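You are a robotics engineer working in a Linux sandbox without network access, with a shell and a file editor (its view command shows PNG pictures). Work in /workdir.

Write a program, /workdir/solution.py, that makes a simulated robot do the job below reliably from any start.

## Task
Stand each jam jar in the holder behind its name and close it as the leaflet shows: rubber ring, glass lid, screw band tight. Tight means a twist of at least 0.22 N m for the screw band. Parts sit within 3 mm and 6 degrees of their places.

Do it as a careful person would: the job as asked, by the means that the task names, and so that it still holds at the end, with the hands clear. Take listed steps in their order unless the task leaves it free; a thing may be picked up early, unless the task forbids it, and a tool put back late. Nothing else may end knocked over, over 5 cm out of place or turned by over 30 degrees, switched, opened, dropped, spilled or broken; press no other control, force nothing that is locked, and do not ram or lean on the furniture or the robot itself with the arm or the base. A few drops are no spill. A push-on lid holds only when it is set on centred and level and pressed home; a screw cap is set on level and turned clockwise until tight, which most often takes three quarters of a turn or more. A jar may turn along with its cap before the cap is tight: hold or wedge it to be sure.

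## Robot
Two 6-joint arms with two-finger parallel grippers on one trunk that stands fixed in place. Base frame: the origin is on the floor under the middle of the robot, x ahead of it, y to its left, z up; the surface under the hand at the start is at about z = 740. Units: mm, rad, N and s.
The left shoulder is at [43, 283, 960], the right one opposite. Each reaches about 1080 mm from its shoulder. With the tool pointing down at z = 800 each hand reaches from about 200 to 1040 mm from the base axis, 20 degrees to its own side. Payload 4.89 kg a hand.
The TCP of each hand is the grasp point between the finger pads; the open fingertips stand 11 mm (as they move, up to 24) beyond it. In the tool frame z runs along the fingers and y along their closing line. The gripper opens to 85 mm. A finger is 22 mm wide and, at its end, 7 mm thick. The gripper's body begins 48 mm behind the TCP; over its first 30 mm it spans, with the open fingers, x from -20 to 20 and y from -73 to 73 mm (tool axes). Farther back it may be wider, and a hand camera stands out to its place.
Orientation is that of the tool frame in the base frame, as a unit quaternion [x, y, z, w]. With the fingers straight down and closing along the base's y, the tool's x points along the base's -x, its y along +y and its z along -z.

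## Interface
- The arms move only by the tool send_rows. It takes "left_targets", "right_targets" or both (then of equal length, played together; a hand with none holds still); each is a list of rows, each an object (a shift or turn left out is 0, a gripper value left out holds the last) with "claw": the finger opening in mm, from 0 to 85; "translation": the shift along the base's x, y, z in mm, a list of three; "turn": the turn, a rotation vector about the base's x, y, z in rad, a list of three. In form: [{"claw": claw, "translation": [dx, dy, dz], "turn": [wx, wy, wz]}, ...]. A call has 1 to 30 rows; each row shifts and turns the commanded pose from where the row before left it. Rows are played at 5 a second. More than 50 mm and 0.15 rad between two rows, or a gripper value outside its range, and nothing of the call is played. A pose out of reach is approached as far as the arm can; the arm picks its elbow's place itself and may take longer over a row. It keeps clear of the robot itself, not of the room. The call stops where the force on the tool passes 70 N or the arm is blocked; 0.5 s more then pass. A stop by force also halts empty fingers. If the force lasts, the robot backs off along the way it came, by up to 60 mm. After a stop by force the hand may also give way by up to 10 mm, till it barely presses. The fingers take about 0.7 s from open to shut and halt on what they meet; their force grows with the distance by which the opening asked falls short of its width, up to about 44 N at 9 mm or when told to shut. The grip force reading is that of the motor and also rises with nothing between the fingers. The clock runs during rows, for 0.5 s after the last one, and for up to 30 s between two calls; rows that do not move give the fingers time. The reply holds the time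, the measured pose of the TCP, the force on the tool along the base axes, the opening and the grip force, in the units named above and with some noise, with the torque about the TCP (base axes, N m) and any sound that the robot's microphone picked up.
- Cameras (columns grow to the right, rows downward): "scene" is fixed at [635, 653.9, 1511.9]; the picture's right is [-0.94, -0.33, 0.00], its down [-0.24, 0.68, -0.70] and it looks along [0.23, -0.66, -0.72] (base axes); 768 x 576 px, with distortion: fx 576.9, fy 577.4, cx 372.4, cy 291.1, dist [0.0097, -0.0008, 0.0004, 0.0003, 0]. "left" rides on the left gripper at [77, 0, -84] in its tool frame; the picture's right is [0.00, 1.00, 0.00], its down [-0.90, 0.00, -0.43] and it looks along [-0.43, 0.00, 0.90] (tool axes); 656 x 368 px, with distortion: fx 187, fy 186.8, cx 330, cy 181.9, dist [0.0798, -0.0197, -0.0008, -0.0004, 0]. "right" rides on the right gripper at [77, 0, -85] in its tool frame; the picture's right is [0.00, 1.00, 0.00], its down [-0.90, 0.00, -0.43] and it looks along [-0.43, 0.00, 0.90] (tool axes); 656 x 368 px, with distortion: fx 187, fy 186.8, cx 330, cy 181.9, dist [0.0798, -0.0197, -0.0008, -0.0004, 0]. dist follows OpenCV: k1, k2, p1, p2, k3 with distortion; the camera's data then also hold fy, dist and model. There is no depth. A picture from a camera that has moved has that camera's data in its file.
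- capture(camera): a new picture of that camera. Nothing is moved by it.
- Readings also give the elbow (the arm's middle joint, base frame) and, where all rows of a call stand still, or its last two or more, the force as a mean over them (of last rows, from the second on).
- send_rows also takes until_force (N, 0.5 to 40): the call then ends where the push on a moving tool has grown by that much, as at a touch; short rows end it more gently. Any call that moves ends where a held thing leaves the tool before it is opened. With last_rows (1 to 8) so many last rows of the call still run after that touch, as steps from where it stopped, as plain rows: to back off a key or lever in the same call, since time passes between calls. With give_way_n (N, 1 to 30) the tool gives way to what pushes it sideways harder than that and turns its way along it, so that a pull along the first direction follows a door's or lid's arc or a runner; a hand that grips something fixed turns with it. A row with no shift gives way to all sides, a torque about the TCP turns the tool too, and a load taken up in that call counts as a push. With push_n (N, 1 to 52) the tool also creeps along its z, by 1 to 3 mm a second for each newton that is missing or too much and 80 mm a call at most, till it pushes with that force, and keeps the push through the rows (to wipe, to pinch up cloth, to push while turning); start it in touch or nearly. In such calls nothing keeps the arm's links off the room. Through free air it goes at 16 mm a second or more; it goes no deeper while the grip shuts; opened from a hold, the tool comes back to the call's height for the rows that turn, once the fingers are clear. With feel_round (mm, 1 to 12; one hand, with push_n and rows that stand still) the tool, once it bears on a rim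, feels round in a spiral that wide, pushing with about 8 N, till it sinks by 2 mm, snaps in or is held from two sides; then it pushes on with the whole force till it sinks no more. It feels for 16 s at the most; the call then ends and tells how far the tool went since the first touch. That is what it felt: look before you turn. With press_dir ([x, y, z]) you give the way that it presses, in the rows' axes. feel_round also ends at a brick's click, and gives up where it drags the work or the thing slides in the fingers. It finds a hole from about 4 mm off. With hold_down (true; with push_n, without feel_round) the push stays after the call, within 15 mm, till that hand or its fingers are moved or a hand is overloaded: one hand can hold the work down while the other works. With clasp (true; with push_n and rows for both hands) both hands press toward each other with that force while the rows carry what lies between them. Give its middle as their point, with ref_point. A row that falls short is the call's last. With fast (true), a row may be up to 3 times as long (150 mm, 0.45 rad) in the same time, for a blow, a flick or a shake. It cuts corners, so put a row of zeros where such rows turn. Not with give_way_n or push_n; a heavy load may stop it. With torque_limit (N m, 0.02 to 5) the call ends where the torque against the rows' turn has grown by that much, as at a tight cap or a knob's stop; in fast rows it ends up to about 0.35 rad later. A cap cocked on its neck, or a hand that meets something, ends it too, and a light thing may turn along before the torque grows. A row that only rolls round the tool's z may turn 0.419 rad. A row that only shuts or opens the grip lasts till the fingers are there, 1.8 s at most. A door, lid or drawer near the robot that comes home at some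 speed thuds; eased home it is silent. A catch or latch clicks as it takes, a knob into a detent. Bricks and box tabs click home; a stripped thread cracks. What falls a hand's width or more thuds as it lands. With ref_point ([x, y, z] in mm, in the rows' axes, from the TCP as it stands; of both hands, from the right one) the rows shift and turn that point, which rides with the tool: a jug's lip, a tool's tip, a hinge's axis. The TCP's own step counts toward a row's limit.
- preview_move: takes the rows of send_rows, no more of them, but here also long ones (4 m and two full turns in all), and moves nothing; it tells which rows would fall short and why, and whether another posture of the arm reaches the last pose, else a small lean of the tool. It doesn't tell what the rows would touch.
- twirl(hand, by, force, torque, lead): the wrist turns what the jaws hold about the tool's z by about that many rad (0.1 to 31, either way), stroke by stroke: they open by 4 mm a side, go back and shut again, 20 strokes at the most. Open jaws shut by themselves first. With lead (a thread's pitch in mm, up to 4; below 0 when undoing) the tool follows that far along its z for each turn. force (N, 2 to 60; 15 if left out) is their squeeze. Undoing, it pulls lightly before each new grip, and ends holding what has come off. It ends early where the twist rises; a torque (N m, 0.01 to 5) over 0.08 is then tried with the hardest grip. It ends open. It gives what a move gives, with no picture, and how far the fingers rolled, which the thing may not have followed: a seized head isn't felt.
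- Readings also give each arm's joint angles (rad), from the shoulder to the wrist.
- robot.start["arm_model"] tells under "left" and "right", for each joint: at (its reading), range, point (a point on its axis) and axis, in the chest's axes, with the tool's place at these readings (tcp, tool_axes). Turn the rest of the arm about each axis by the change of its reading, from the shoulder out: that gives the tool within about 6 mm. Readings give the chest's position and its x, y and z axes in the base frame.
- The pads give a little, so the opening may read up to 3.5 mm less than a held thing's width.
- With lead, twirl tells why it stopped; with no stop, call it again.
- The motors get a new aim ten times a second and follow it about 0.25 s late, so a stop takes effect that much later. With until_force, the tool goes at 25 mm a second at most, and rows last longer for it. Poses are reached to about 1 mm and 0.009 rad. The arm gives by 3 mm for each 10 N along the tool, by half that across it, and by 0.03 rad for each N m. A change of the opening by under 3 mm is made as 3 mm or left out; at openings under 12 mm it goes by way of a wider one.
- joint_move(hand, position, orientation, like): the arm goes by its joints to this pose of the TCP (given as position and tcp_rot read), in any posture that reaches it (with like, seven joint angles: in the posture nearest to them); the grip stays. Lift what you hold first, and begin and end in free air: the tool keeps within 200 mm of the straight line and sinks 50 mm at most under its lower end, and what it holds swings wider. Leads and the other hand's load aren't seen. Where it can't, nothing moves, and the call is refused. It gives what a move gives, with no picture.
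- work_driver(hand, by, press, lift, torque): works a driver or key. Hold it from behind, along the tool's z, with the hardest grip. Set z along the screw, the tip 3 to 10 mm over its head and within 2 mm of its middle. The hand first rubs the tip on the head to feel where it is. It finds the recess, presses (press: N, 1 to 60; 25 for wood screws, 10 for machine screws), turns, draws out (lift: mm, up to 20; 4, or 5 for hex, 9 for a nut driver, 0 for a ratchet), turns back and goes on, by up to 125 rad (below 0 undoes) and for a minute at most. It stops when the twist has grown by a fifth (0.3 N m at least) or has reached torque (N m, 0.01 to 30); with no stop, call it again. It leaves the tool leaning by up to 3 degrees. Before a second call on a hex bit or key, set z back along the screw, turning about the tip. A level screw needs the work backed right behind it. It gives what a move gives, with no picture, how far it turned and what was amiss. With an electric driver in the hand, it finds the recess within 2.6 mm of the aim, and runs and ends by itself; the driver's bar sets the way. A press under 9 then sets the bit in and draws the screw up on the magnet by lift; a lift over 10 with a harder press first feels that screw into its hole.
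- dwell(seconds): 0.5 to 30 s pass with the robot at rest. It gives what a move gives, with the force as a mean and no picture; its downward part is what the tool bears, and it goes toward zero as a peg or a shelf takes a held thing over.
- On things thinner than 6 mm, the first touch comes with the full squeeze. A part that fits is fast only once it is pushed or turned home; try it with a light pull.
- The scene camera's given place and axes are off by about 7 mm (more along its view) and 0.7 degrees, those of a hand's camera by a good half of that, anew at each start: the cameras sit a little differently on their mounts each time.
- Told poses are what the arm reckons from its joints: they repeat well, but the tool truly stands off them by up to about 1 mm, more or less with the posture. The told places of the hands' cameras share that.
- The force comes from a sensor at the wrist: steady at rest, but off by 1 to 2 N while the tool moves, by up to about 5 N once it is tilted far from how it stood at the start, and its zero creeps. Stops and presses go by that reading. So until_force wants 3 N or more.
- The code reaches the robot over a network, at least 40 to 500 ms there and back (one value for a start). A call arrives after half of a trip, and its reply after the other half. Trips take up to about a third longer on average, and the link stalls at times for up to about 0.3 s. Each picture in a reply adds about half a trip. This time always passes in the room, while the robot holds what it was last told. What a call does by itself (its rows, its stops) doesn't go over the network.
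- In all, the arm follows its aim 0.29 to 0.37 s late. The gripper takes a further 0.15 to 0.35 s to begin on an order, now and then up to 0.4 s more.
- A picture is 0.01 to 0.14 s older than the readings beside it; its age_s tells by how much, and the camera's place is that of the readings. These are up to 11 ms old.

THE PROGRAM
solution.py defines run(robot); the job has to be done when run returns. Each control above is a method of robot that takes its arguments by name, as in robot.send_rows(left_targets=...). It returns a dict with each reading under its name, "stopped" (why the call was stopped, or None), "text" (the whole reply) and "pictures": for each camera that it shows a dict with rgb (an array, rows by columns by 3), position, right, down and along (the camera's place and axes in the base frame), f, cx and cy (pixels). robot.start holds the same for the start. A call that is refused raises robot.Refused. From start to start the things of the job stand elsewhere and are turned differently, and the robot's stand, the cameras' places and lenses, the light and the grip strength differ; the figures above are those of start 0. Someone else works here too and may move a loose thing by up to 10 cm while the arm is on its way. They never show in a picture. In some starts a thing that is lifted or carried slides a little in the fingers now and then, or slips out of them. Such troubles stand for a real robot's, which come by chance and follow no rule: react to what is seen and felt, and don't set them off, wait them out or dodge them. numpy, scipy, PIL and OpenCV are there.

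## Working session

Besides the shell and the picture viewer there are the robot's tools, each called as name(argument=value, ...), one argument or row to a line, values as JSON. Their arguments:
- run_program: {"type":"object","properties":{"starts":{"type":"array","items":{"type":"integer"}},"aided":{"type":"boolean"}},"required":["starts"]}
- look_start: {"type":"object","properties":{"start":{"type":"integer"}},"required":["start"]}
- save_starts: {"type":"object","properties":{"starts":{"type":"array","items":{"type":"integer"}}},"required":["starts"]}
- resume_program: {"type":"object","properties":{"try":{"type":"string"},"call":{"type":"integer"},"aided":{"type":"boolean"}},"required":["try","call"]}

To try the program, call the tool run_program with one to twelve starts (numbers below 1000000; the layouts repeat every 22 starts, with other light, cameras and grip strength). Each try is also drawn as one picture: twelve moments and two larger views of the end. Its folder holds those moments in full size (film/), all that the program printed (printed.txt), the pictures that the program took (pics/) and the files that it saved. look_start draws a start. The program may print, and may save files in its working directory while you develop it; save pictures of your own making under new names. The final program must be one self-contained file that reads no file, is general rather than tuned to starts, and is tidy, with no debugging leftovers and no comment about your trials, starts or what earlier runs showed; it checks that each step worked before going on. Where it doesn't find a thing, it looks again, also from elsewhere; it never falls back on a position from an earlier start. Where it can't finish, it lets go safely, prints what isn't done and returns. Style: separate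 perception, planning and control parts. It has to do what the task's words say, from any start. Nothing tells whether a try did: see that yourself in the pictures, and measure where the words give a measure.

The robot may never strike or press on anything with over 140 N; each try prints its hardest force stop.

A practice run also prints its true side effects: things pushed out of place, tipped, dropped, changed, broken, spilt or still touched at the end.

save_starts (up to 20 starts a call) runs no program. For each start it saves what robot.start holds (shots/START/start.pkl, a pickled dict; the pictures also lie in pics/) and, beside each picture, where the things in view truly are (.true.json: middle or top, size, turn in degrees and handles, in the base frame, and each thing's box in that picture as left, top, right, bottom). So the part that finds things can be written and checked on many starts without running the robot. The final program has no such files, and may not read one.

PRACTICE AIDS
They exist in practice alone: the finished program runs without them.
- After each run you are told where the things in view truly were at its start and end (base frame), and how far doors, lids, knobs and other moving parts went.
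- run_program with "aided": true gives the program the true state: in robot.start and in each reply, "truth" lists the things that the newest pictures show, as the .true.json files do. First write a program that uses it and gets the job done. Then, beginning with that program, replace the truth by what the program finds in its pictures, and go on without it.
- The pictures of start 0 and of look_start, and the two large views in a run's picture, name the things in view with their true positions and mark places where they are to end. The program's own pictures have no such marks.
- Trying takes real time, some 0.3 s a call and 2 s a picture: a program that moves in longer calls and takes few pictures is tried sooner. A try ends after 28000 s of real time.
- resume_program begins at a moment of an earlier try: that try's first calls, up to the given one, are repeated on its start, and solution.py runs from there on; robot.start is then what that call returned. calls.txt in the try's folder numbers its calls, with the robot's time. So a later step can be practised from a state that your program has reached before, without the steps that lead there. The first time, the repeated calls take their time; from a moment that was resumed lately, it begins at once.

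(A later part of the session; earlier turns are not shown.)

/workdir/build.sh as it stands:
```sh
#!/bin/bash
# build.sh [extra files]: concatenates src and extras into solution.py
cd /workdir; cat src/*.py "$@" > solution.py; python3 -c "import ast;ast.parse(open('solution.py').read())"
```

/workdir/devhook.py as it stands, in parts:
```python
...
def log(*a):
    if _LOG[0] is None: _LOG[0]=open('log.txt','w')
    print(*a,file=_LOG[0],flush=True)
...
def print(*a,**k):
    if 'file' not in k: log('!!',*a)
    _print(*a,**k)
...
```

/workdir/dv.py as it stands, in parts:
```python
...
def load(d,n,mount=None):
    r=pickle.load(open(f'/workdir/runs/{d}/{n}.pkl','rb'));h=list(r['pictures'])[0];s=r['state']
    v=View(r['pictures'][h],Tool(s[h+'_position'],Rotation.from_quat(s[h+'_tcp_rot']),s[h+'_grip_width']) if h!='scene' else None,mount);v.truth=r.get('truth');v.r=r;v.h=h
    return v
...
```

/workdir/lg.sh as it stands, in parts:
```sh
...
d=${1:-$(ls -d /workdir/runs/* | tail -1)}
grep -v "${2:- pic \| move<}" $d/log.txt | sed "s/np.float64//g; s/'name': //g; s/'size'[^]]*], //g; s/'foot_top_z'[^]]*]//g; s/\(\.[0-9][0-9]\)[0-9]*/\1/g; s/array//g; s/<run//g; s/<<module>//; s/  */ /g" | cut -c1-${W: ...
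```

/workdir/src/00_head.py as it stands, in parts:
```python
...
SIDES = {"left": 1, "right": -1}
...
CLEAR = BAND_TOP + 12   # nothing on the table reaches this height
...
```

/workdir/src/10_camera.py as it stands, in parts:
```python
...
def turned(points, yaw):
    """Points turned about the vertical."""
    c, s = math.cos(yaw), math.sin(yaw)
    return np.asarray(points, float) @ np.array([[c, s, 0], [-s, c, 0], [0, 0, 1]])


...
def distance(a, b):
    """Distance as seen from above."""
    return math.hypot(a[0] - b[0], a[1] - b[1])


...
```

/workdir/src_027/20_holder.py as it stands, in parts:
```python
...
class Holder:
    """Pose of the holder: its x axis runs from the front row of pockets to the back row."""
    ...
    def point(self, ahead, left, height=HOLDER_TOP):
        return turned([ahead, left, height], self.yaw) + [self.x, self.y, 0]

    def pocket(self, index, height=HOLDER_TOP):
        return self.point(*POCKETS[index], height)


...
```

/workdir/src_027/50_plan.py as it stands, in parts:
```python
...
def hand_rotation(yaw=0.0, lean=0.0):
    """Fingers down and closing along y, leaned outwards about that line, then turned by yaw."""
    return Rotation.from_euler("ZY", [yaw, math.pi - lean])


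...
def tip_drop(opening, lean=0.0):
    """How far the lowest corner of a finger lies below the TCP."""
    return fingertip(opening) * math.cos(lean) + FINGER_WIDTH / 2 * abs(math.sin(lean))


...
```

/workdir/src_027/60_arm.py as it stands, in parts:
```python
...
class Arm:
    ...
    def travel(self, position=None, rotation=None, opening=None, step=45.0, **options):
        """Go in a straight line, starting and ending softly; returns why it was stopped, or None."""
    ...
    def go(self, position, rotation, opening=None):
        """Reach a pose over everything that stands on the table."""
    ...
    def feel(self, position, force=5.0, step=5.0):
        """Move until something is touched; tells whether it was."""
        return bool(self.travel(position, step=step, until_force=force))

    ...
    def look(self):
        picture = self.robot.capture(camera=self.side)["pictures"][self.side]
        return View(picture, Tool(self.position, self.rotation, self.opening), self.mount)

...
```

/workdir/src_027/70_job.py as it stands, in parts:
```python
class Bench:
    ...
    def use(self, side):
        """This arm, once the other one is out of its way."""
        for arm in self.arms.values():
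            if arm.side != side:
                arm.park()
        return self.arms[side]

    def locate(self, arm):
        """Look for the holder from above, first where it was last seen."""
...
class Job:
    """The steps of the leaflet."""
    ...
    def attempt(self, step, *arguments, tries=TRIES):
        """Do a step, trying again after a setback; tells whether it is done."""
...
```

View /workdir/v/a.png

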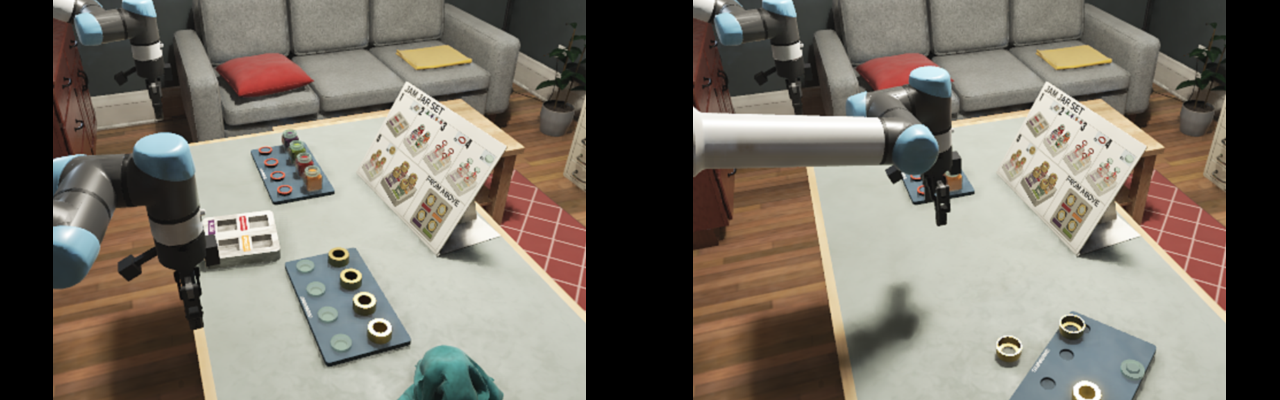

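```bash
cd /workdir; for s in 18 6 20; do echo == $s; grep "push<give_back\|plan_return\|find_holder\|find_mat" runs/027_start$s/log.txt | grep -v "move<go" | tail -22 | cut -c1-150 | sed 's/push<give_back//; s/np.float64//g'; done 2>&1 | head -70
```

```text
== 18
#123 t233.4 r move< [628.2, -20.1, 765.7] [4.8, 0.4, -0.2] F [-3.3, -1.4, 0.5] Mz -0.09 w 85.1 0.4 
#124 t235.8 r  [655.6, -19.9, 765.4] [5.4, 0.3, 0.0] F [0.5, -0.8, 0.1] Mz -0.01 w 85.1 0.1 stopped in row 5 (right hand): TOUCH
#125 t237.5 r  [639.4, -21.8, 766.1] [5.0, -0.0, 0.2] F [0.0, -0.3, 0.4] Mz 0.0 w 85.1 0.1 
  = find_holder H(766.7,-8.0,5.8) true [763.0, -2.0] 5.0
  = plan_return (0.0, array([935.35, -16.3 ,   0.07]))
#130 t249.4 r feel< [657.0, -19.5, 765.9] [5.6, 0.0, -0.1] F [-0.3, -0.8, 0.4] Mz -0.01 w 85.1 0.1 
#131 t250.7 r move< [662.5, -18.8, 765.8] [5.4, 0.1, -0.2] F [-3.7, -2.2, 0.9] Mz -0.06 w 85.1 0.9 
#132 t255.2 r  [746.3, -20.8, 765.5] [5.7, 0.2, -0.1] F [-13.2, -1.0, 1.9] Mz 0.39 w 85.1 1.1 
#133 t256.9 r  [734.8, -22.7, 765.4] [5.0, -0.1, -0.0] F [-0.1, -0.4, 0.0] Mz -0.01 w 85.1 0.1 
  = find_holder H(849.7,-3.6,6.2) true [846.0, 2.0] 6.0
  = plan_return (0.0, array([935.35, -16.3 ,   0.07]))
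#138 t268.9 r feel< [739.4, -15.4, 765.4] [6.4, 0.1, -0.1] F [-0.2, -0.4, 0.7] Mz 0.0 w 85.1 0.1 
#139 t270.1 r move< [745.4, -14.3, 765.9] [6.1, 0.0, 0.0] F [-3.2, 0.3, 0.9] Mz -0.14 w 85.1 0.1 
#140 t273.3 r  [790.4, -18.7, 765.4] [5.5, -0.0, 0.2] F [-0.3, -0.9, 0.5] Mz 0.0 w 85.1 0.0 stopped in row 7 (right hand): TOUCH
#141 t274.9 r  [773.9, -20.6, 766.3] [4.9, 0.1, 0.1] F [0.3, -0.9, 0.0] Mz 0.0 w 85.1 0.0 
  = find_holder H(897.7,-1.6,6.3) true [895.0, 4.0] 6.0
  = plan_return (0.0, array([935.35,  -4.3 ,   0.07]))
#146 t286.5 r feel< [787.0, -13.9, 765.6] [6.1, 0.0, -0.3] F [0.0, -0.7, 0.0] Mz 0.0 w 85.1 0.1 
#147 t287.8 r move< [793.6, -13.6, 766.1] [6.4, -0.2, 0.3] F [-2.5, -0.5, 0.8] Mz -0.15 w 85.1 0.4 
#148 t290.5 r  [831.1, -11.0, 765.2] [5.2, 0.2, 0.2] F [-12.5, -0.9, 1.2] Mz 0.36 w 85.1 0.9 
#149 t292.1 r  [819.2, -13.1, 766.2] [4.5, -0.1, 0.3] F [0.1, -0.3, -0.3] Mz -0.01 w 85.1 0.0 
  = find_holder H(934.9,1.0,5.6) true [932.0, 7.0] 5.0
== 6
  = plan_return (1.5707963267948966, array([859.33,   0.39,  -0.18]))
#166 t361.9 r feel< [842.0, -134.8, 783.1] [79.9, 0.2, -0.6] F [0.3, -0.2, 1.3] Mz 0.01 w 85.7 0.4 stopped in row 18 (right hand): TOUCH
  = find_mat [868.35 285.64   0.02]
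  = find_mat [ 872.94 -300.8     0.18]
  = find_holder H(859.5,-29.8,-10.1) true [861.0, -20.0] -10.0
  = plan_return (1.5707963267948966, array([859.46,   0.24,  -0.18]))
#178 t391.6 r feel< [842.0, -134.1, 783.0] [79.5, 0.1, -0.5] F [0.1, -0.4, 2.4] Mz -0.05 w 85.7 0.7 stopped in row 18 (right hand): TOUC
  = find_mat [868.81 285.63   0.02]
  = find_mat [ 872.96 -300.43    0.18]
  = find_holder H(859.3,-29.5,-10.1) true [861.0, -20.0] -10.0
  = plan_return (1.5707963267948966, array([859.33,   0.46,  -0.18]))
#190 t420.8 r feel< [841.5, -133.8, 783.0] [79.7, 0.0, -0.6] F [-0.5, -0.3, 1.7] Mz -0.03 w 85.7 1.1 stopped in row 18 (right hand): TOU
  = find_mat [868.44 285.79   0.02]
  = find_mat [ 873.02 -300.56    0.18]
  = find_holder H(859.3,-29.6,-10.0) true [861.0, -20.0] -10.0
  = plan_return (1.5707963267948966, array([859.31,   0.35,  -0.18]))
#202 t450.1 r feel< [842.2, -133.8, 783.3] [79.8, 0.0, -0.4] F [0.1, -0.4, 2.3] Mz -0.03 w 85.7 0.5 stopped in row 18 (right hand): TOUC
  = find_mat [868.34 285.69   0.02]
  = find_mat [ 873.06 -300.74    0.18]
  = find_holder H(859.2,-29.6,-10.0) true [861.0, -20.0] -10.0
  = plan_return (1.5707963267948966, array([859.18,   0.45,  -0.18]))
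#214 t480.4 r feel< [841.9, -134.6, 783.0] [79.6, 0.3, -0.7] F [-0.4, 0.0, 1.9] Mz -0.03 w 85.7 0.6 stopped in row 18 (right hand): TOUC
== 20
#652 t1380.2 l move< [586.8, 60.1, 765.6] [-2.2, -0.0, -0.1] F [-0.8, 1.3, -0.1] Mz 0.01 w 85.2 0.0 
#653 t1384.3 l  [647.6, 66.6, 765.4] [-2.5, 0.4, 0.3] F [0.1, 0.6, -0.2] Mz 0.02 w 85.2 0.1 stopped in row 9 (left hand): TOUCH
#654 t1386.1 l  [631.6, 67.5, 765.1] [-2.5, 0.1, -0.1] F [0.3, 1.1, -0.1] Mz 0.02 w 85.2 0.0 
  = find_holder H(746.7,55.8,-2.5) true [753.0, 62.0] -2.0
  = plan_return (0.0, array([870.68,  70.59,  -0.04]))
#659 t1399.0 l feel< [635.7, 60.9, 765.5] [-2.4, -0.2, 0.1] F [-0.7, 0.3, 0.0] Mz 0.04 w 85.2 0.0 
#660 t1400.5 l move< [642.4, 60.7, 765.8] [-2.4, 0.2, -0.2] F [-0.2, 0.7, 0.5] Mz 0.02 w 85.2 0.2 
#661 t1403.5 l  [677.4, 64.4, 764.6] [-2.5, 0.2, -0.1] F [-0.1, 1.2, -0.1] Mz 0.01 w 85.2 0.1 stopped in row 6 (left hand): TOUCH
#662 t1405.4 l  [660.7, 65.3, 765.8] [-2.5, 0.2, -0.1] F [0.0, 1.2, -0.8] Mz 0.02 w 85.2 0.1 
  = find_holder H(776.0,56.2,-2.5) true [782.0, 62.0] -2.0
  = plan_return (0.0, array([870.68,  70.59,  -0.04]))
#667 t1418.7 l feel< [665.0, 61.4, 765.8] [-2.5, -0.1, 0.0] F [-0.8, 0.7, -0.3] Mz 0.0 w 85.2 0.1 
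#668 t1420.1 l move< [671.5, 60.8, 765.9] [-2.5, -0.1, 0.0] F [0.3, 1.6, 0.3] Mz 0.02 w 85.2 0.2 
#669 t1422.5 l  [690.8, 63.0, 765.6] [-2.6, 0.3, -0.0] F [-0.9, 1.4, -1.0] Mz 0.01 w 85.2 0.1 stopped in row 4 (left hand): TOUCH
#670 t1424.4 l  [674.9, 64.1, 766.2] [-2.6, 0.3, -0.0] F [0.5, 0.8, -0.5] Mz 0.01 w 85.2 0.0 
  = find_holder H(790.1,56.0,-2.6) true [797.0, 62.0] -3.0
  = plan_return (0.0, array([870.68,  70.59,  -0.04]))
#675 t1437.6 l feel< [679.3, 61.3, 765.4] [-2.3, -0.2, 0.5] F [-0.4, 1.1, -0.3] Mz 0.01 w 85.2 0.1 
#676 t1439.0 l move< [686.2, 60.9, 765.9] [-2.7, -0.1, -0.2] F [-1.3, 0.7, 0.3] Mz 0.01 w 85.2 0.0 
#677 t1443.7 l  [765.7, 73.1, 765.2] [-2.9, 0.2, 0.1] F [-14.4, -0.6, 2.1] Mz -0.09 w 85.2 0.6 
#678 t1445.6 l  [753.8, 75.1, 765.8] [-2.5, -0.1, 0.0] F [-0.3, 1.7, -0.4] Mz 0.0 w 85.2 0.2 
  = find_holder H(859.5,60.6,-2.8) true [866.0, 66.0] -3.0
```

```bash
cd /workdir
cat > exp8.py <<'E'
def run(robot):
    J=Job(robot);b=J.bench
    def truth(arm):
        arm.look();t=[t for t in robot.truth if 'holder' in t['name']][0]
        return Holder(t['centre'][0],t['centre'][1],math.radians(t['yaw']+90))
    b.mats=[np.array([890,290,0.]),np.array([890,-290,0.])]
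    for name,lean,tip,step,off in (('cur0',0,755,10,0),('lead-6',10,748,10,-6),('slow-6',0,755,2,-6),('lead0',10,748,10,0),('cur-6',0,755,10,-6)):
        J.attempt(b.draw,tries=2)
        arm=b.use('right');b.locate(arm);h=truth(arm);lean=math.radians(lean)
        rot=hand_rotation(h.yaw,lean)
        at=lambda s: h.point(-101+s-10*math.sin(lean),off,tip+tip_drop(85,lean))
        arm.go(np.r_[at(-12)[:2],CLEAR+15],rot,85);arm.feel(at(-12),8)
        stops=[]
        for goal in (20,40,60,80,100,120):
            for k in range(3):
                s=arm.travel(at(goal),rot,step=step,until_force=32)
                if not s: break
                stops.append(round(arm.position[0]))
                if 'limit' in s: log('!! BOOM',name,s);return
        log('!! style',name,'stops',stops)
        arm.travel(arm.aim-turned([16,0,0],arm.yaw),step=10.0)
E
sed -i 's/for goal in (20,40,60,80,100,120):/for goal in (60,120):/; s/for k in range(3):/for k in range(5):/' exp8.py
./build.sh exp8.py devhook.py
```

```text
(no output)
```

run_program(
  starts=[9,18,6,4],
  aided=true,
)

```text
start 9: the program ran to its end; ended at 320 s after 131 calls; force stops 0; side effects: none; picture: runs/028_start9/film.png
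truly, at the start (base frame, mm): marble jar holder middle [914.0, 17.0, 755.0], turned -96.0 degrees; strawberry jam jar middle [939.0, 245.0, 783.0], turned -90.0 degrees; apricot jam jar middle [939.0, 165.0, 783.0], turned -90.0 degrees; plum jam jar middle [939.0, 405.0, 783.0], turned -90.0 degrees; gooseberry jam jar middle [939.0, 325.0, 783.0], turned -90.0 degrees; rubber ring middle [857.0, 405.0, 762.0], turned -90.0 degrees; rubber ring middle [857.0, 325.0, 762.0], turned -90.0 degrees; rubber ring middle [857.0, 245.0, 762.0], turned -90.0 degrees; rubber ring middle [857.0, 165.0, 762.0], turned -90.0 degrees; glass lid middle [822.0, -157.0, 753.0], turned -89.0 degrees; glass lid middle [823.0, -237.0, 753.0], turned -89.0 degrees; glass lid middle [824.0, -317.0, 753.0], turned -89.0 degrees; glass lid middle [824.0, -397.0, 753.0], turned -89.0 degrees; screw band middle [904.0, -156.0, 762.0], turned -179.0 degrees; screw band middle [905.0, -236.0, 762.0], turned -179.0 degrees; screw band middle [906.0, -316.0, 762.0], turned -179.0 degrees
truly, at the end (base frame, mm): marble jar holder middle [818.0, -18.0, 755.0], turned -97.0 degrees; strawberry jam jar middle [939.0, 245.0, 783.0], turned -90.0 degrees; apricot jam jar middle [939.0, 165.0, 783.0], turned -90.0 degrees; plum jam jar middle [939.0, 405.0, 783.0], turned -90.0 degrees; gooseberry jam jar middle [939.0, 325.0, 783.0], turned -90.0 degrees; rubber ring middle [857.0, 405.0, 762.0], turned -90.0 degrees; rubber ring middle [857.0, 325.0, 762.0], turned -90.0 degrees; rubber ring middle [857.0, 245.0, 762.0], turned -90.0 degrees; rubber ring middle [857.0, 165.0, 762.0], turned -90.0 degrees; glass lid middle [822.0, -157.0, 753.0], turned -89.0 degrees; glass lid middle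 [823.0, -237.0, 753.0], turned -89.0 degrees; glass lid middle [824.0, -317.0, 753.0], turned -89.0 degrees; glass lid middle [824.0, -397.0, 753.0], turned -89.0 degrees; screw band middle [904.0, -156.0, 762.0], turned -179.0 degrees; screw band middle [905.0, -236.0, 762.0], turned -179.0 degrees; screw band middle [906.0, -316.0, 762.0], turned -179.0 degrees

start 18: the program ran to its end; ended at 316 s after 131 calls; force stops 0; side effects: none; picture: runs/028_start18/film.png
truly, at the start (base frame, mm): marble jar holder middle [941.0, -20.0, 755.0], turned -86.0 degrees; strawberry jam jar middle [917.0, 239.0, 783.0], turned -85.0 degrees; apricot jam jar middle [925.0, 159.0, 783.0], turned -85.0 degrees; plum jam jar middle [888.0, 406.0, 783.0], turned -30.0 degrees; gooseberry jam jar middle [910.0, 318.0, 783.0], turned -85.0 degrees; rubber ring middle [821.0, 390.0, 762.0], turned -85.0 degrees; rubber ring middle [828.0, 310.0, 762.0], turned -85.0 degrees; rubber ring middle [836.0, 231.0, 762.0], turned -85.0 degrees; rubber ring middle [843.0, 151.0, 762.0], turned -85.0 degrees; glass lid middle [857.0, -165.0, 753.0], turned -90.0 degrees; glass lid middle [857.0, -245.0, 753.0], turned -90.0 degrees; glass lid middle [857.0, -325.0, 753.0], turned -90.0 degrees; glass lid middle [857.0, -405.0, 753.0], turned -90.0 degrees; screw band middle [939.0, -165.0, 762.0], turned 180.0 degrees; screw band middle [939.0, -245.0, 762.0], turned 180.0 degrees; screw band middle [939.0, -325.0, 762.0], turned 180.0 degrees
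truly, at the end (base frame, mm): marble jar holder middle [817.0, 2.0, 755.0], turned -86.0 degrees; strawberry jam jar middle [917.0, 239.0, 783.0], turned -85.0 degrees; apricot jam jar middle [925.0, 159.0, 783.0], turned -85.0 degrees; plum jam jar middle [888.0, 406.0, 783.0], turned -30.0 degrees; gooseberry jam jar middle [910.0, 318.0, 783.0], turned -85.0 degrees; rubber ring middle [821.0, 390.0, 762.0], turned -85.0 degrees; rubber ring middle [828.0, 310.0, 762.0], turned -85.0 degrees; rubber ring middle [836.0, 231.0, 762.0], turned -85.0 degrees; rubber ring middle [843.0, 151.0, 762.0], turned -85.0 degrees; glass lid middle [857.0, -165.0, 753.0], turned -90.0 degrees; glass lid middle [857.0, -245.0, 753.0], turned -90.0 degrees; glass lid middle [857.0, -325.0, 753.0], turned -90.0 degrees; glass lid middle [857.0, -405.0, 753.0], turned -90.0 degrees; screw band middle [939.0, -165.0, 762.0], turned 180.0 degrees; screw band middle [939.0, -245.0, 762.0], turned 180.0 degrees; screw band middle [939.0, -325.0, 762.0], turned 180.0 degrees

start 6: the program ran to its end; ended at 340 s after 134 calls; force stops 0; side effects: none; picture: runs/028_start6/film.png
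truly, at the start (base frame, mm): marble jar holder middle [910.0, -7.0, 755.0], turned -100.0 degrees; strawberry jam jar middle [907.0, 243.0, 783.0], turned -89.0 degrees; apricot jam jar middle [909.0, 163.0, 783.0], turned -89.0 degrees; plum jam jar middle [904.0, 403.0, 783.0], turned -89.0 degrees; gooseberry jam jar middle [906.0, 323.0, 783.0], turned -89.0 degrees; rubber ring middle [822.0, 402.0, 762.0], turned -89.0 degrees; rubber ring middle [824.0, 322.0, 762.0], turned -89.0 degrees; rubber ring middle [825.0, 242.0, 762.0], turned -89.0 degrees; rubber ring middle [827.0, 162.0, 762.0], turned -89.0 degrees; glass lid middle [810.0, -179.0, 753.0], turned -81.0 degrees; glass lid middle [823.0, -258.0, 753.0], turned -81.0 degrees; glass lid middle [836.0, -337.0, 753.0], turned -81.0 degrees; glass lid middle [850.0, -416.0, 753.0], turned -81.0 degrees; screw band middle [891.0, -166.0, 762.0], turned -171.0 degrees; screw band middle [904.0, -245.0, 762.0], turned -171.0 degrees; screw band middle [917.0, -324.0, 762.0], turned -171.0 degrees
truly, at the end (base frame, mm): marble jar holder middle [811.0, -27.0, 755.0], turned -100.0 degrees; strawberry jam jar middle [907.0, 243.0, 783.0], turned -89.0 degrees; apricot jam jar middle [909.0, 163.0, 783.0], turned -89.0 degrees; plum jam jar middle [904.0, 403.0, 783.0], turned -89.0 degrees; gooseberry jam jar middle [906.0, 323.0, 783.0], turned -89.0 degrees; rubber ring middle [822.0, 402.0, 762.0], turned -89.0 degrees; rubber ring middle [824.0, 322.0, 762.0], turned -89.0 degrees; rubber ring middle [825.0, 242.0, 762.0], turned -89.0 degrees; rubber ring middle [827.0, 162.0, 762.0], turned -89.0 degrees; glass lid middle [810.0, -179.0, 753.0], turned -81.0 degrees; glass lid middle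 [823.0, -258.0, 753.0], turned -81.0 degrees; glass lid middle [836.0, -337.0, 753.0], turned -81.0 degrees; glass lid middle [849.0, -416.0, 753.0], turned -81.0 degrees; screw band middle [891.0, -166.0, 762.0], turned -171.0 degrees; screw band middle [904.0, -245.0, 762.0], turned -171.0 degrees; screw band middle [917.0, -324.0, 762.0], turned -171.0 degrees

start 4: the program ran to its end; ended at 303 s after 135 calls; force stops 0; side effects: none; picture: runs/028_start4/film.png
truly, at the start (base frame, mm): marble jar holder middle [899.0, -5.0, 755.0], turned -79.0 degrees; strawberry jam jar middle [939.0, 226.0, 783.0], turned -168.0 degrees; apricot jam jar middle [927.0, 159.0, 783.0], turned -94.0 degrees; plum jam jar middle [943.0, 399.0, 783.0], turned -94.0 degrees; gooseberry jam jar middle [938.0, 319.0, 783.0], turned -94.0 degrees; rubber ring middle [861.0, 404.0, 762.0], turned -94.0 degrees; rubber ring middle [856.0, 325.0, 762.0], turned -94.0 degrees; rubber ring middle [850.0, 245.0, 762.0], turned -94.0 degrees; rubber ring middle [845.0, 165.0, 762.0], turned -94.0 degrees; glass lid middle [832.0, -175.0, 753.0], turned -83.0 degrees; glass lid middle [841.0, -254.0, 753.0], turned -83.0 degrees; glass lid middle [850.0, -333.0, 753.0], turned -83.0 degrees; glass lid middle [859.0, -413.0, 753.0], turned -83.0 degrees; screw band middle [913.0, -165.0, 762.0], turned -173.0 degrees; screw band middle [922.0, -245.0, 762.0], turned -173.0 degrees; screw band middle [932.0, -324.0, 762.0], turned -173.0 degrees
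truly, at the end (base frame, mm): marble jar holder middle [812.0, 25.0, 755.0], turned -79.0 degrees; strawberry jam jar middle [939.0, 226.0, 783.0], turned -168.0 degrees; apricot jam jar middle [927.0, 159.0, 783.0], turned -94.0 degrees; plum jam jar middle [943.0, 399.0, 783.0], turned -94.0 degrees; gooseberry jam jar middle [938.0, 319.0, 783.0], turned -94.0 degrees; rubber ring middle [861.0, 404.0, 762.0], turned -94.0 degrees; rubber ring middle [856.0, 325.0, 762.0], turned -94.0 degrees; rubber ring middle [850.0, 245.0, 762.0], turned -94.0 degrees; rubber ring middle [845.0, 165.0, 762.0], turned -94.0 degrees; glass lid middle [832.0, -175.0, 753.0], turned -83.0 degrees; glass lid middle [841.0, -254.0, 753.0], turned -83.0 degrees; glass lid middle [850.0, -333.0, 753.0], turned -83.0 degrees; glass lid middle [859.0, -413.0, 753.0], turned -83.0 degrees; screw band middle [913.0, -165.0, 762.0], turned -173.0 degrees; screw band middle [922.0, -245.0, 762.0], turned -173.0 degrees; screw band middle [932.0, -324.0, 762.0], turned -173.0 degrees
```

```bash
cd /workdir; grep -h "^!!" runs/028_*/log.txt; grep -h "^#[0-9]* t[0-9.]* r run" runs/028_start{9,6}/log.txt | cut -c1-130
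```

```text
!! style cur0 stops [637]
!! style lead-6 stops [637]
!! style slow-6 stops []
!! style lead0 stops [631]
!! style cur-6 stops [648, 692]
!! style cur0 stops [682]
!! style lead-6 stops [619]
!! style slow-6 stops []
!! style lead0 stops [615, 628, 640]
!! style cur-6 stops [615, 636, 679, 702]
!! style cur0 stops [616, 631, 646, 695]
!! style lead-6 stops []
!! style slow-6 stops []
!! style lead0 stops [673]
!! style cur-6 stops [620, 664, 692]
!! style cur0 stops [700]
!! style lead-6 stops [636]
!! style slow-6 stops []
!! style lead0 stops [632, 673]
!! style cur-6 stops [631]
#22 t55.0 r run<run<<module> [658.4, 0.9, 765.9] [-7.2, -0.0, -0.3] F [-0.4, -0.2, -0.5] Mz 0.01 w 85.1 0.0 
#23 t58.2 r run<run<<module> [700.2, -3.5, 765.3] [-7.0, 0.5, -0.1] F [0.1, -0.1, -0.2] Mz 0.01 w 85.1 0.1 stopped in row 7 (right
#24 t60.0 r run<run<<module> [713.4, -5.4, 765.7] [-6.8, 0.0, 0.1] F [-14.0, 1.4, 2.8] Mz -0.05 w 85.1 0.2 
#25 t61.7 r run<run<<module> [701.6, -5.1, 765.9] [-6.9, -0.5, 0.1] F [0.1, -0.3, -0.4] Mz 0.0 w 85.1 0.1 
#48 t116.8 r run<run<<module> [635.7, -0.7, 760.4] [-6.5, -9.5, -0.1] F [-1.0, 0.0, -0.2] Mz -0.01 w 85.1 0.0 stopped in row 9 (ri
#49 t118.7 r run<run<<module> [650.8, -3.2, 760.5] [-6.9, -9.9, 0.3] F [-12.3, 2.6, 1.9] Mz 0.31 w 85.1 0.6 
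#50 t122.3 r run<run<<module> [713.9, -10.5, 760.1] [-7.1, -10.1, 0.1] F [-11.6, 1.0, 0.4] Mz 0.23 w 85.1 0.4 
#51 t124.0 r run<run<<module> [702.1, -10.0, 761.4] [-7.5, -10.6, 0.0] F [-0.2, 0.4, -0.6] Mz 0.0 w 85.1 0.0 
#74 t182.1 r run<run<<module> [640.8, 0.1, 766.1] [-6.8, 0.2, -0.0] F [-13.4, 0.8, 3.0] Mz 0.05 w 85.1 0.9 
#75 t184.6 r run<run<<module> [654.1, -1.5, 765.8] [-6.8, 0.2, 0.1] F [-13.2, 1.9, 2.7] Mz 0.04 w 85.1 0.6 
#76 t191.5 r run<run<<module> [712.6, -9.9, 766.4] [-7.0, 0.0, 0.0] F [-14.4, 1.6, 3.9] Mz 0.11 w 85.1 0.0 
#77 t193.1 r run<run<<module> [717.3, -10.8, 766.3] [-6.9, 0.0, 0.1] F [-15.1, 1.7, 4.5] Mz 0.09 w 85.1 0.3 
#78 t194.8 r run<run<<module> [706.6, -9.7, 765.7] [-7.2, -0.3, 0.0] F [-0.2, 0.2, -0.1] Mz 0.02 w 85.1 0.1 
#101 t249.5 r run<run<<module> [632.2, 4.8, 760.7] [-6.9, -9.4, -0.4] F [0.0, 0.4, -0.7] Mz -0.01 w 85.1 0.1 stopped in row 8 (rig
#102 t251.6 r run<run<<module> [651.2, 1.8, 760.7] [-7.0, -9.8, 0.3] F [-11.7, 2.3, 1.1] Mz -0.05 w 85.1 0.9 
#103 t253.8 r run<run<<module> [673.4, -1.2, 760.3] [-7.0, -10.1, 0.2] F [-0.1, 0.0, -0.4] Mz 0.01 w 85.1 0.1 stopped in row 5 (ri
#104 t256.6 r run<run<<module> [710.8, -5.8, 761.0] [-7.0, -10.2, 0.2] F [-11.9, 1.5, 1.5] Mz -0.04 w 85.1 1.2 
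#105 t258.3 r run<run<<module> [698.6, -4.6, 760.6] [-7.0, -10.6, 0.2] F [-0.1, 0.4, -0.1] Mz -0.01 w 85.1 0.1 
#128 t312.7 r run<run<<module> [631.2, -0.5, 765.1] [-6.5, 0.5, -0.1] F [0.2, 0.3, -0.1] Mz 0.01 w 85.1 0.0 stopped in row 8 (righ
#129 t314.9 r run<run<<module> [653.5, -3.3, 766.1] [-6.9, 0.0, 0.1] F [-12.0, 2.2, 1.6] Mz 0.3 w 85.1 0.5 
#130 t318.6 r run<run<<module> [716.7, -10.6, 765.5] [-7.1, -0.0, -0.1] F [-11.9, 2.9, 1.5] Mz 0.12 w 85.1 0.0 
#131 t320.4 r run<run<<module> [705.3, -9.7, 766.2] [-7.5, -0.5, 0.0] F [0.2, 0.1, 0.3] Mz -0.01 w 85.1 0.0 
#22 t55.4 r run<run<<module> [616.1, 5.9, 765.5] [-10.0, 0.1, -0.0] F [1.0, -0.3, -0.3] Mz -0.01 w 85.3 0.0 stopped in row 6 (righ
#23 t57.7 r run<run<<module> [631.2, 3.1, 765.7] [-9.9, 0.5, -0.0] F [0.5, -0.1, -0.2] Mz 0.0 w 85.3 0.1 stopped in row 5 (right h
#24 t59.9 r run<run<<module> [645.6, 0.8, 765.7] [-9.8, -0.0, -0.3] F [0.3, -0.2, -0.1] Mz 0.0 w 85.3 0.1 stopped in row 5 (right 
#25 t61.7 r run<run<<module> [653.3, -0.3, 765.7] [-9.8, 0.2, -0.4] F [-13.6, 3.1, 3.3] Mz -0.08 w 85.3 0.6 
#26 t64.8 r run<run<<module> [694.9, -8.1, 765.9] [-10.0, 0.1, 0.2] F [0.8, 0.0, -0.2] Mz 0.0 w 85.3 0.0 stopped in row 7 (right h
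#27 t67.0 r run<run<<module> [712.9, -10.6, 766.7] [-10.3, 0.0, 0.2] F [-11.3, 2.1, 2.7] Mz -0.09 w 85.3 0.4 
#28 t68.8 r run<run<<module> [700.8, -9.7, 766.2] [-10.3, -0.4, -0.1] F [0.1, -0.3, -0.5] Mz -0.02 w 85.3 0.1 
#51 t126.8 r run<run<<module> [651.7, 3.4, 761.4] [-10.6, -9.7, 0.1] F [-12.6, 1.7, 1.4] Mz 0.24 w 85.3 0.6 
#52 t130.6 r run<run<<module> [714.0, -8.8, 760.6] [-10.9, -10.0, -0.2] F [-14.3, 2.5, 4.3] Mz 0.17 w 85.7 0.3 
#53 t132.4 r run<run<<module> [702.5, -7.0, 760.2] [-11.3, -10.4, -0.4] F [-0.3, -0.4, -0.4] Mz 0.01 w 85.3 0.0 
#76 t192.7 r run<run<<module> [641.6, -0.9, 765.8] [-10.6, 0.2, -0.1] F [-13.3, 3.1, 4.0] Mz 0.02 w 85.3 0.2 
#77 t195.3 r run<run<<module> [654.7, -3.5, 765.9] [-10.6, 0.2, -0.0] F [-12.7, 2.3, 2.3] Mz 0.06 w 85.3 0.4 
#78 t202.3 r run<run<<module> [711.4, -14.8, 766.1] [-10.8, 0.3, -0.0] F [-12.7, 1.8, 2.2] Mz 0.06 w 85.3 0.2 
#79 t203.9 r run<run<<module> [713.4, -15.4, 766.4] [-10.8, 0.3, -0.0] F [-15.6, 1.2, 4.0] Mz 0.05 w 85.3 0.5 
#80 t205.9 r run<run<<module> [702.3, -14.1, 765.5] [-11.0, 0.2, -0.1] F [0.6, -0.3, 0.1] Mz -0.02 w 85.3 0.1 
#103 t264.2 r run<run<<module> [654.7, 8.1, 760.6] [-11.7, -9.9, -0.1] F [-6.4, 0.8, 0.8] Mz -0.26 w 85.3 0.3 
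#104 t266.4 r run<run<<module> [673.0, 4.2, 760.4] [-10.6, -9.6, -0.2] F [-0.4, -0.8, -0.4] Mz 0.02 w 85.3 0.1 stopped in row 5 (r
#105 t269.5 r run<run<<module> [711.2, -2.2, 760.2] [-10.3, -10.0, 0.3] F [-12.7, 2.4, 1.7] Mz 0.56 w 86.0 1.3 
#106 t271.3 r run<run<<module> [699.9, -1.0, 761.2] [-11.5, -10.4, 0.2] F [0.2, -0.4, -0.1] Mz 0.0 w 85.3 0.0 
#129 t328.5 r run<run<<module> [619.7, 1.4, 765.0] [-9.9, 0.2, -0.0] F [0.5, -0.6, -0.3] Mz -0.02 w 85.3 0.0 stopped in row 7 (rig
#130 t331.3 r run<run<<module> [652.4, -4.8, 766.1] [-9.8, 0.0, 0.3] F [-12.4, 2.5, 2.1] Mz 0.17 w 85.3 0.0 
#131 t333.2 r run<run<<module> [663.9, -7.3, 765.9] [-9.8, 0.1, 0.2] F [0.0, -0.6, -0.3] Mz 0.0 w 85.3 0.0 stopped in row 3 (right
#132 t336.0 r run<run<<module> [692.3, -12.3, 765.6] [-10.0, -0.0, -0.1] F [0.5, -0.3, -0.3] Mz -0.03 w 85.3 0.1 stopped in row 6 
#133 t338.2 r run<run<<module> [710.7, -14.7, 765.5] [-9.9, -0.0, -0.2] F [-11.8, 2.6, 0.5] Mz 0.11 w 85.3 0.1 
#134 t340.0 r run<run<<module> [700.1, -14.0, 766.4] [-10.3, -0.5, 0.0] F [1.0, -0.1, 0.2] Mz -0.01 w 85.3 0.1 
```

```bash
cd /workdir
grep -h "feel<draw" runs/028_*/log.txt | grep -c TOUCH;  grep -h "feel<draw" runs/028_*/log.txt | wc -l; grep -n "screw<\|tighten" runs/027_start12/log.txt | grep -v "pic\|move<\|feel<" | head -42 | cut -c1-190 | sed 's/^[0-9]*://'
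```

```text
1
60
#451 t718.3 r screw<start_band<add [679.6, -46.5, 833.5] [-114.7, 0.0, 0.0] F [-1.4, -0.2, 4.4] Mz 0.04 w 50.3 26.1 
#459 t735.4 r grip<tighten<fill [679.6, -45.9, 832.7] [114.5, 0.1, 0.1] F [-0.3, -0.1, 0.8] Mz 0.01 w 49.9 25.5 
#460 t742.2 r screw<tighten<fill [679.4, -45.6, 830.9] [-114.7, -0.3, -0.0] F [-2.6, -2.6, 5.3] Mz 0.03 w 49.9 24.8 
#461 t744.2 r grip<release<tighten [679.3, -45.7, 830.8] [-114.9, -0.2, 0.0] F [0.2, -0.3, -0.1] Mz 0.0 w 60.8 0.0 
#465 t754.9 r grip<tighten<fill [679.7, -45.4, 833.1] [114.7, -0.0, 0.2] F [-0.4, -0.6, -0.6] Mz -0.01 w 49.9 24.4 
#466 t758.2 r screw<tighten<fill [680.1, -45.5, 831.9] [23.3, 0.1, -0.1] F [1.6, 1.1, -0.3] Mz -0.32 w 50.3 25.3 stopped in row 14 (right hand): the torque grew by the amount asked; the 
#467 t759.6 r screw<tighten<fill [680.2, -45.8, 831.3] [15.4, 0.2, -0.1] F [1.1, 0.1, 0.1] Mz -0.02 w 49.9 24.8 stopped in row 3 (right hand): the torque grew by the amount asked; the co
#468 t761.2 r grip<release<tighten [680.2, -45.8, 831.3] [15.6, 0.1, -0.1] F [0.5, 0.1, 0.3] Mz -0.01 w 60.5 0.0 
#490 t803.4 r screw<start_band<add [663.0, 34.2, 833.5] [-114.2, -0.0, -0.2] F [-0.8, -0.1, 4.5] Mz 0.04 w 50.3 24.2 
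#498 t820.4 r grip<tighten<fill [663.4, 34.6, 832.4] [114.7, 0.0, 0.0] F [-0.4, 0.2, 0.5] Mz 0.0 w 49.9 25.0 
#499 t827.3 r screw<tighten<fill [663.5, 34.6, 830.6] [-114.5, -0.1, -0.2] F [-0.1, -0.2, 2.3] Mz 0.03 w 49.9 25.3 
#500 t828.9 r grip<release<tighten [663.2, 34.6, 829.4] [-114.7, -0.1, -0.2] F [0.1, 0.5, -0.4] Mz 0.0 w 60.8 0.1 
#505 t840.8 r grip<tighten<fill [663.0, 34.8, 833.4] [114.5, -0.3, 0.0] F [0.5, 0.4, 0.6] Mz -0.03 w 49.9 24.8 
#506 t844.2 r screw<tighten<fill [663.5, 34.7, 832.4] [23.9, -0.3, -0.1] F [2.4, 1.6, -0.4] Mz -0.13 w 50.3 25.3 stopped in row 14 (right hand): the torque grew by the amount asked; the 
#507 t845.6 r screw<tighten<fill [663.4, 34.2, 831.5] [7.7, -0.3, -0.1] F [0.6, -0.3, 2.4] Mz 0.2 w 49.5 23.4 
#508 t847.2 r grip<release<tighten [663.4, 34.4, 830.4] [7.1, -0.3, -0.1] F [-0.1, 0.4, -0.1] Mz 0.0 w 60.8 0.0 
#511 t854.1 r grip<tighten<fill [663.3, 34.2, 832.2] [114.5, 0.3, -0.0] F [-0.7, -0.2, -0.2] Mz -0.01 w 49.9 24.7 
#512 t855.1 r screw<tighten<fill [663.3, 33.9, 831.9] [113.6, 0.4, -0.1] F [0.2, -1.0, -0.2] Mz -0.09 w 50.3 25.8 stopped in row 2 (right hand): the torque grew by the amount asked; the 
#513 t856.4 r screw<tighten<fill [662.8, 34.0, 831.2] [106.1, 0.3, -0.1] F [0.3, 0.6, 0.0] Mz -0.11 w 49.9 25.4 stopped in row 3 (right hand): the torque grew by the amount asked; the co
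#514 t858.0 r grip<release<tighten [662.7, 34.0, 831.2] [106.3, 0.3, -0.1] F [0.5, 0.3, 0.2] Mz -0.03 w 60.5 0.0 
#540 t905.1 r screw<start_band<add [757.8, -30.0, 833.6] [-114.7, -0.4, -0.1] F [0.5, -0.3, 2.5] Mz 0.03 w 49.9 23.8 
#548 t921.9 r grip<tighten<fill [757.0, -29.9, 832.4] [114.6, 0.1, 0.2] F [0.4, 0.5, 0.5] Mz -0.01 w 49.9 25.7 
#549 t928.7 r screw<tighten<fill [757.4, -30.3, 830.5] [-114.2, 0.1, 0.3] F [-1.4, -0.5, 3.6] Mz 0.03 w 49.9 25.4 
#550 t930.8 r grip<release<tighten [757.4, -30.3, 830.4] [-114.2, 0.2, 0.3] F [0.2, 0.3, -0.1] Mz 0.0 w 60.8 0.1 
#553 t940.2 r grip<tighten<fill [757.3, -30.5, 830.9] [114.2, 0.0, -0.2] F [0.5, 0.5, -0.3] Mz -0.02 w 50.3 25.5 
#554 t943.6 r screw<tighten<fill [757.4, -30.0, 829.6] [23.2, 0.0, 0.0] F [1.7, 0.8, -0.9] Mz -0.1 w 50.3 25.0 stopped in row 14 (right hand): the torque grew by the amount asked; the co
#555 t945.0 r screw<tighten<fill [757.8, -30.1, 829.0] [7.2, -0.2, -0.0] F [1.0, -0.3, 2.4] Mz 0.27 w 48.8 21.4 
#556 t946.6 r grip<release<tighten [758.0, -30.0, 827.0] [6.7, -0.2, -0.0] F [0.4, 0.5, -0.4] Mz 0.02 w 61.2 0.1 
#559 t953.5 r grip<tighten<fill [757.4, -30.6, 832.2] [114.2, 0.0, 0.0] F [1.7, 1.0, 0.0] Mz -0.02 w 50.3 27.6 
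#560 t954.5 r screw<tighten<fill [757.2, -30.4, 832.0] [113.4, -0.2, -0.0] F [0.9, 1.0, -0.8] Mz -0.08 w 50.3 28.0 stopped in row 2 (right hand): the torque grew by the amount asked; the
#561 t955.9 r screw<tighten<fill [757.4, -30.3, 830.9] [97.0, 0.0, -0.2] F [-1.3, -0.2, 4.1] Mz 0.19 w 48.8 23.9 
#562 t957.9 r grip<release<tighten [757.4, -30.3, 830.9] [97.0, 0.0, -0.2] F [0.0, 0.8, -0.5] Mz -0.03 w 61.2 0.1 
#564 t961.4 r grip<tighten<fill [757.5, -30.4, 831.6] [114.2, 0.0, -0.2] F [0.6, 0.5, -0.4] Mz -0.02 w 50.3 27.0 
#565 t962.4 r screw<tighten<fill [757.6, -30.4, 831.1] [112.8, -0.1, -0.1] F [0.4, 0.3, 0.6] Mz -0.07 w 50.3 27.6 stopped in row 2 (right hand): the torque grew by the amount asked; the 
#566 t963.8 r screw<tighten<fill [757.6, -30.8, 830.4] [96.6, 0.1, -0.1] F [-0.9, -1.2, 4.7] Mz 0.25 w 48.8 23.9 
#567 t966.0 r grip<release<tighten [757.6, -30.8, 830.4] [96.6, 0.1, -0.1] F [0.1, 0.5, -0.3] Mz -0.01 w 61.2 0.1 
#569 t969.6 r grip<tighten<fill [757.3, -29.7, 831.2] [114.2, 0.1, -0.1] F [0.6, 0.0, -0.1] Mz -0.02 w 50.3 27.0 
#570 t970.6 r screw<tighten<fill [757.6, -30.1, 830.8] [112.4, 0.1, -0.1] F [0.5, 0.0, -0.2] Mz -0.46 w 50.3 27.7 stopped in row 2 (right hand): the torque grew by the amount asked; the 
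#571 t972.0 r screw<tighten<fill [757.4, -29.2, 830.0] [96.9, 0.1, -0.1] F [-0.2, 0.0, 5.1] Mz 0.23 w 48.8 24.5 
#572 t974.1 r grip<release<tighten [757.4, -29.1, 830.0] [96.9, 0.1, -0.1] F [0.2, 0.3, -0.1] Mz -0.03 w 61.2 0.1 
#581 t991.5 r grip<tighten<fill [757.7, -30.3, 832.9] [114.6, 0.0, 0.0] F [-1.0, 0.1, 0.4] Mz 0.0 w 50.3 28.0 
#582 t992.5 r screw<tighten<fill [757.8, -30.4, 832.6] [113.8, 0.0, 0.0] F [1.1, 0.4, 0.1] Mz -0.06 w 50.3 28.0 stopped in row 2 (right hand): the torque grew by the amount asked; the co
```

```bash
cd /workdir; cat > t31.py <<'E'
# jumps of things between consecutive pictures, when not near a gripper
from rp import *
import os
for d in sorted(glob.glob('/workdir/runs/'+sys.argv[1])):
    ns=sorted(int(os.path.basename(f)[1:-4]) for f in glob.glob(d+'/p*.pkl'))
    prev=None
    for n in ns:
        r=pickle.load(open(f'{d}/p{n}.pkl','rb'));T=r.get('truth') or []
        H=[t for t in T if 'holder' in t['name']]
        if not H: continue
        h=Holder(*H[0]['centre'][:2],math.radians(H[0]['yaw']+90))
        cur={}
        for i in range(4):
            cur[i]=sorted(k for k in ('jam jar','ring','lid','band') for t in T if k in t['name'] and distance(t['centre'],h.pocket(i))<6 and t['centre'][2]<822)
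        tcp={s:r['state'][s+'_position'] for s in SIDES}
        loose=[(t['name'][-8:],t['centre'],t['tilt']) for t in T if any(k in t['name'] for k in ('jam jar','ring','lid','band')) and t['centre'][0]<790 and min(distance(t['centre'],h.pocket(i)) for i in range(4))>=6 and min(np.linalg.norm(np.array(t['centre'])-p) for p in tcp.values())>45]
        key=[l[0] for l in loose]
        if key and key!=prev: print(os.path.basename(d),n,r['by'],loose)
        prev=key
E
python3 t31.py '02[57]_*' | cut -c1-220 | head -40
```

```text
025_start13 253 ['look', 'look_into', 'lay_ring'] [('ber ring', [669.0, -4.0, 786.0], 136)]
027_start7 189 ['look', 'look_into', 'lay_ring'] [('ber ring', [615.0, -28.0, 772.0], 180)]
```

```bash
cd /workdir; for a in "025_start13 243 254" "027_start7 179 190"; do set -- $a; awk -v lo=$2 -v hi=$3 '/^#/{n=substr($1,2)+0} n>=lo&&n<=hi' runs/$1/log.txt | cut -c1-200; echo; done
```

```text
#243 t451.8 l move<hover<lay_ring [756.5, -24.5, 861.9] [16.0, -0.2, -0.0] F [-0.5, 0.0, 0.1] Mz 0.0 w 42.0 0.6 
#244 t453.7 l move<settle<hover [756.7, -24.5, 837.1] [16.0, -0.2, 0.1] F [-0.2, 0.6, -0.1] Mz 0.0 w 42.0 0.8 
#245 t455.1 l move<settle<hover [756.8, -24.4, 837.2] [15.5, 0.1, -0.5] F [-0.3, 0.5, 0.2] Mz 0.01 w 42.0 0.3 
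#246 t456.4 l move<settle<hover [755.9, -24.0, 837.4] [15.5, 0.2, 0.4] F [-0.2, 0.4, 0.4] Mz 0.01 w 42.0 0.6 
#247 t457.8 l move<settle<hover [756.7, -24.3, 837.8] [15.7, 0.1, -0.2] F [-0.2, -0.1, 0.1] Mz 0.01 w 42.0 0.4 
#248 t459.9 l press<sink<lay_ring [756.5, -24.2, 832.3] [15.7, 0.1, 0.0] F [-1.2, 0.3, 4.9] Mz 0.02 w 42.5 1.4 
#249 t462.1 l press<sink<lay_ring [756.5, -24.1, 832.3] [15.7, 0.1, -0.1] F [-0.5, -0.2, 3.5] Mz 0.0 w 42.5 1.0 
#250 t463.9 l grip<release<leave [756.3, -24.1, 831.3] [15.7, 0.1, -0.1] F [-0.1, 0.1, 0.6] Mz 0.01 w 53.2 0.0 
#251 t465.6 l move<rise<go [756.6, -24.2, 859.0] [15.7, 0.1, -0.1] F [-0.6, -0.5, -0.2] Mz -0.02 w 53.2 0.1 
#252 t467.4 l move<go<look_into [830.8, -2.7, 859.1] [15.7, 0.1, 0.0] F [-0.4, -0.2, -0.2] Mz 0.0 w 53.2 0.0 
#253 pic left look<look_into<lay_ring
  = find_mouth jar [756.95 -23.74 752.  ] sh 0.98 yaw 0 | true-est [ 0.05 -0.26  0.  ] tilt 0 yaw -74.0 apric
  = measure rubber ring [756.81 -23.73 812.  ] sh 0.97 yaw 0 | true-est [ 0.19 -0.27  0.  ] tilt 0 yaw -78.0 rubbe
#254 t470.6 l move<go<search [900.2, 270.0, 949.7] [0.1, 0.1, -0.2] F [-0.9, -0.5, -0.3] Mz 0.01 w 85.2 0.2 

#179 t356.1 l move<go<look_into [741.4, -51.7, 862.1] [-5.7, -0.1, 0.3] F [0.7, 0.5, -0.1] Mz 0.0 w 42.3 0.5 
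#180 pic left look<look_into<lay_ring
  = measure_hold rubber ring off [  0.17   0.33 -17.18] d [ 0.22  0.06 -0.27] lean 0.0 dl 0.0 | true-est [0.4  0.39 0.08] tilt 0 yaw -97.0 rubbe
  = find_top jar [665.13 -43.08 752.  ] sh 0.70 yaw 0 | true-est [-0.13  0.08  0.  ] tilt 0 yaw -96.0 goose
#181 t358.9 l move<hover<lay_ring [665.0, -43.8, 862.1] [-6.3, 0.2, -0.2] F [-0.2, 0.8, -0.2] Mz 0.01 w 42.3 0.8 
#182 t361.0 l move<settle<hover [664.6, -43.6, 837.0] [-5.8, 0.1, 0.5] F [0.3, 0.8, -0.4] Mz 0.01 w 42.3 0.7 
#183 t362.5 l move<settle<hover [664.7, -43.6, 838.0] [-5.8, -0.2, -0.3] F [0.2, 0.8, -0.4] Mz -0.01 w 42.3 0.1 
#184 t364.7 l press<sink<lay_ring [664.6, -43.5, 832.3] [-5.8, -0.4, -0.3] F [-1.7, 1.4, 5.6] Mz 0.02 w 42.3 1.1 
#185 t366.9 l press<sink<lay_ring [664.7, -43.5, 832.3] [-5.8, -0.4, -0.3] F [-0.8, 1.5, 3.7] Mz 0.01 w 42.3 0.3 
#186 t369.3 l grip<release<leave [664.7, -43.5, 832.3] [-5.8, -0.4, -0.3] F [-0.5, 0.8, -0.7] Mz 0.02 w 53.2 0.1 
#187 t371.1 l move<rise<go [664.4, -43.2, 858.6] [-5.8, -0.4, -0.3] F [0.0, 0.7, -0.9] Mz -0.01 w 53.2 0.1 
#188 t373.0 l move<go<look_into [742.0, -51.4, 859.0] [-5.8, 0.1, 0.3] F [-0.3, 0.9, -0.3] Mz 0.0 w 53.2 0.0 
#189 pic left look<look_into<lay_ring
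  = find_top jar [665.7  -42.64 752.  ] sh 0.61 yaw 0 | true-est [-0.7  -0.36  0.  ] tilt 0 yaw -96.0 goose
!! Setback: the rubber ring for gooseberry is no longer in its place.
#190 t377.0 l move<go<search [900.3, 270.0, 948.6] [0.1, 0.1, -0.1] F [-0.1, 1.2, -1.0] Mz 0.0 w 85.0 0.1 
```

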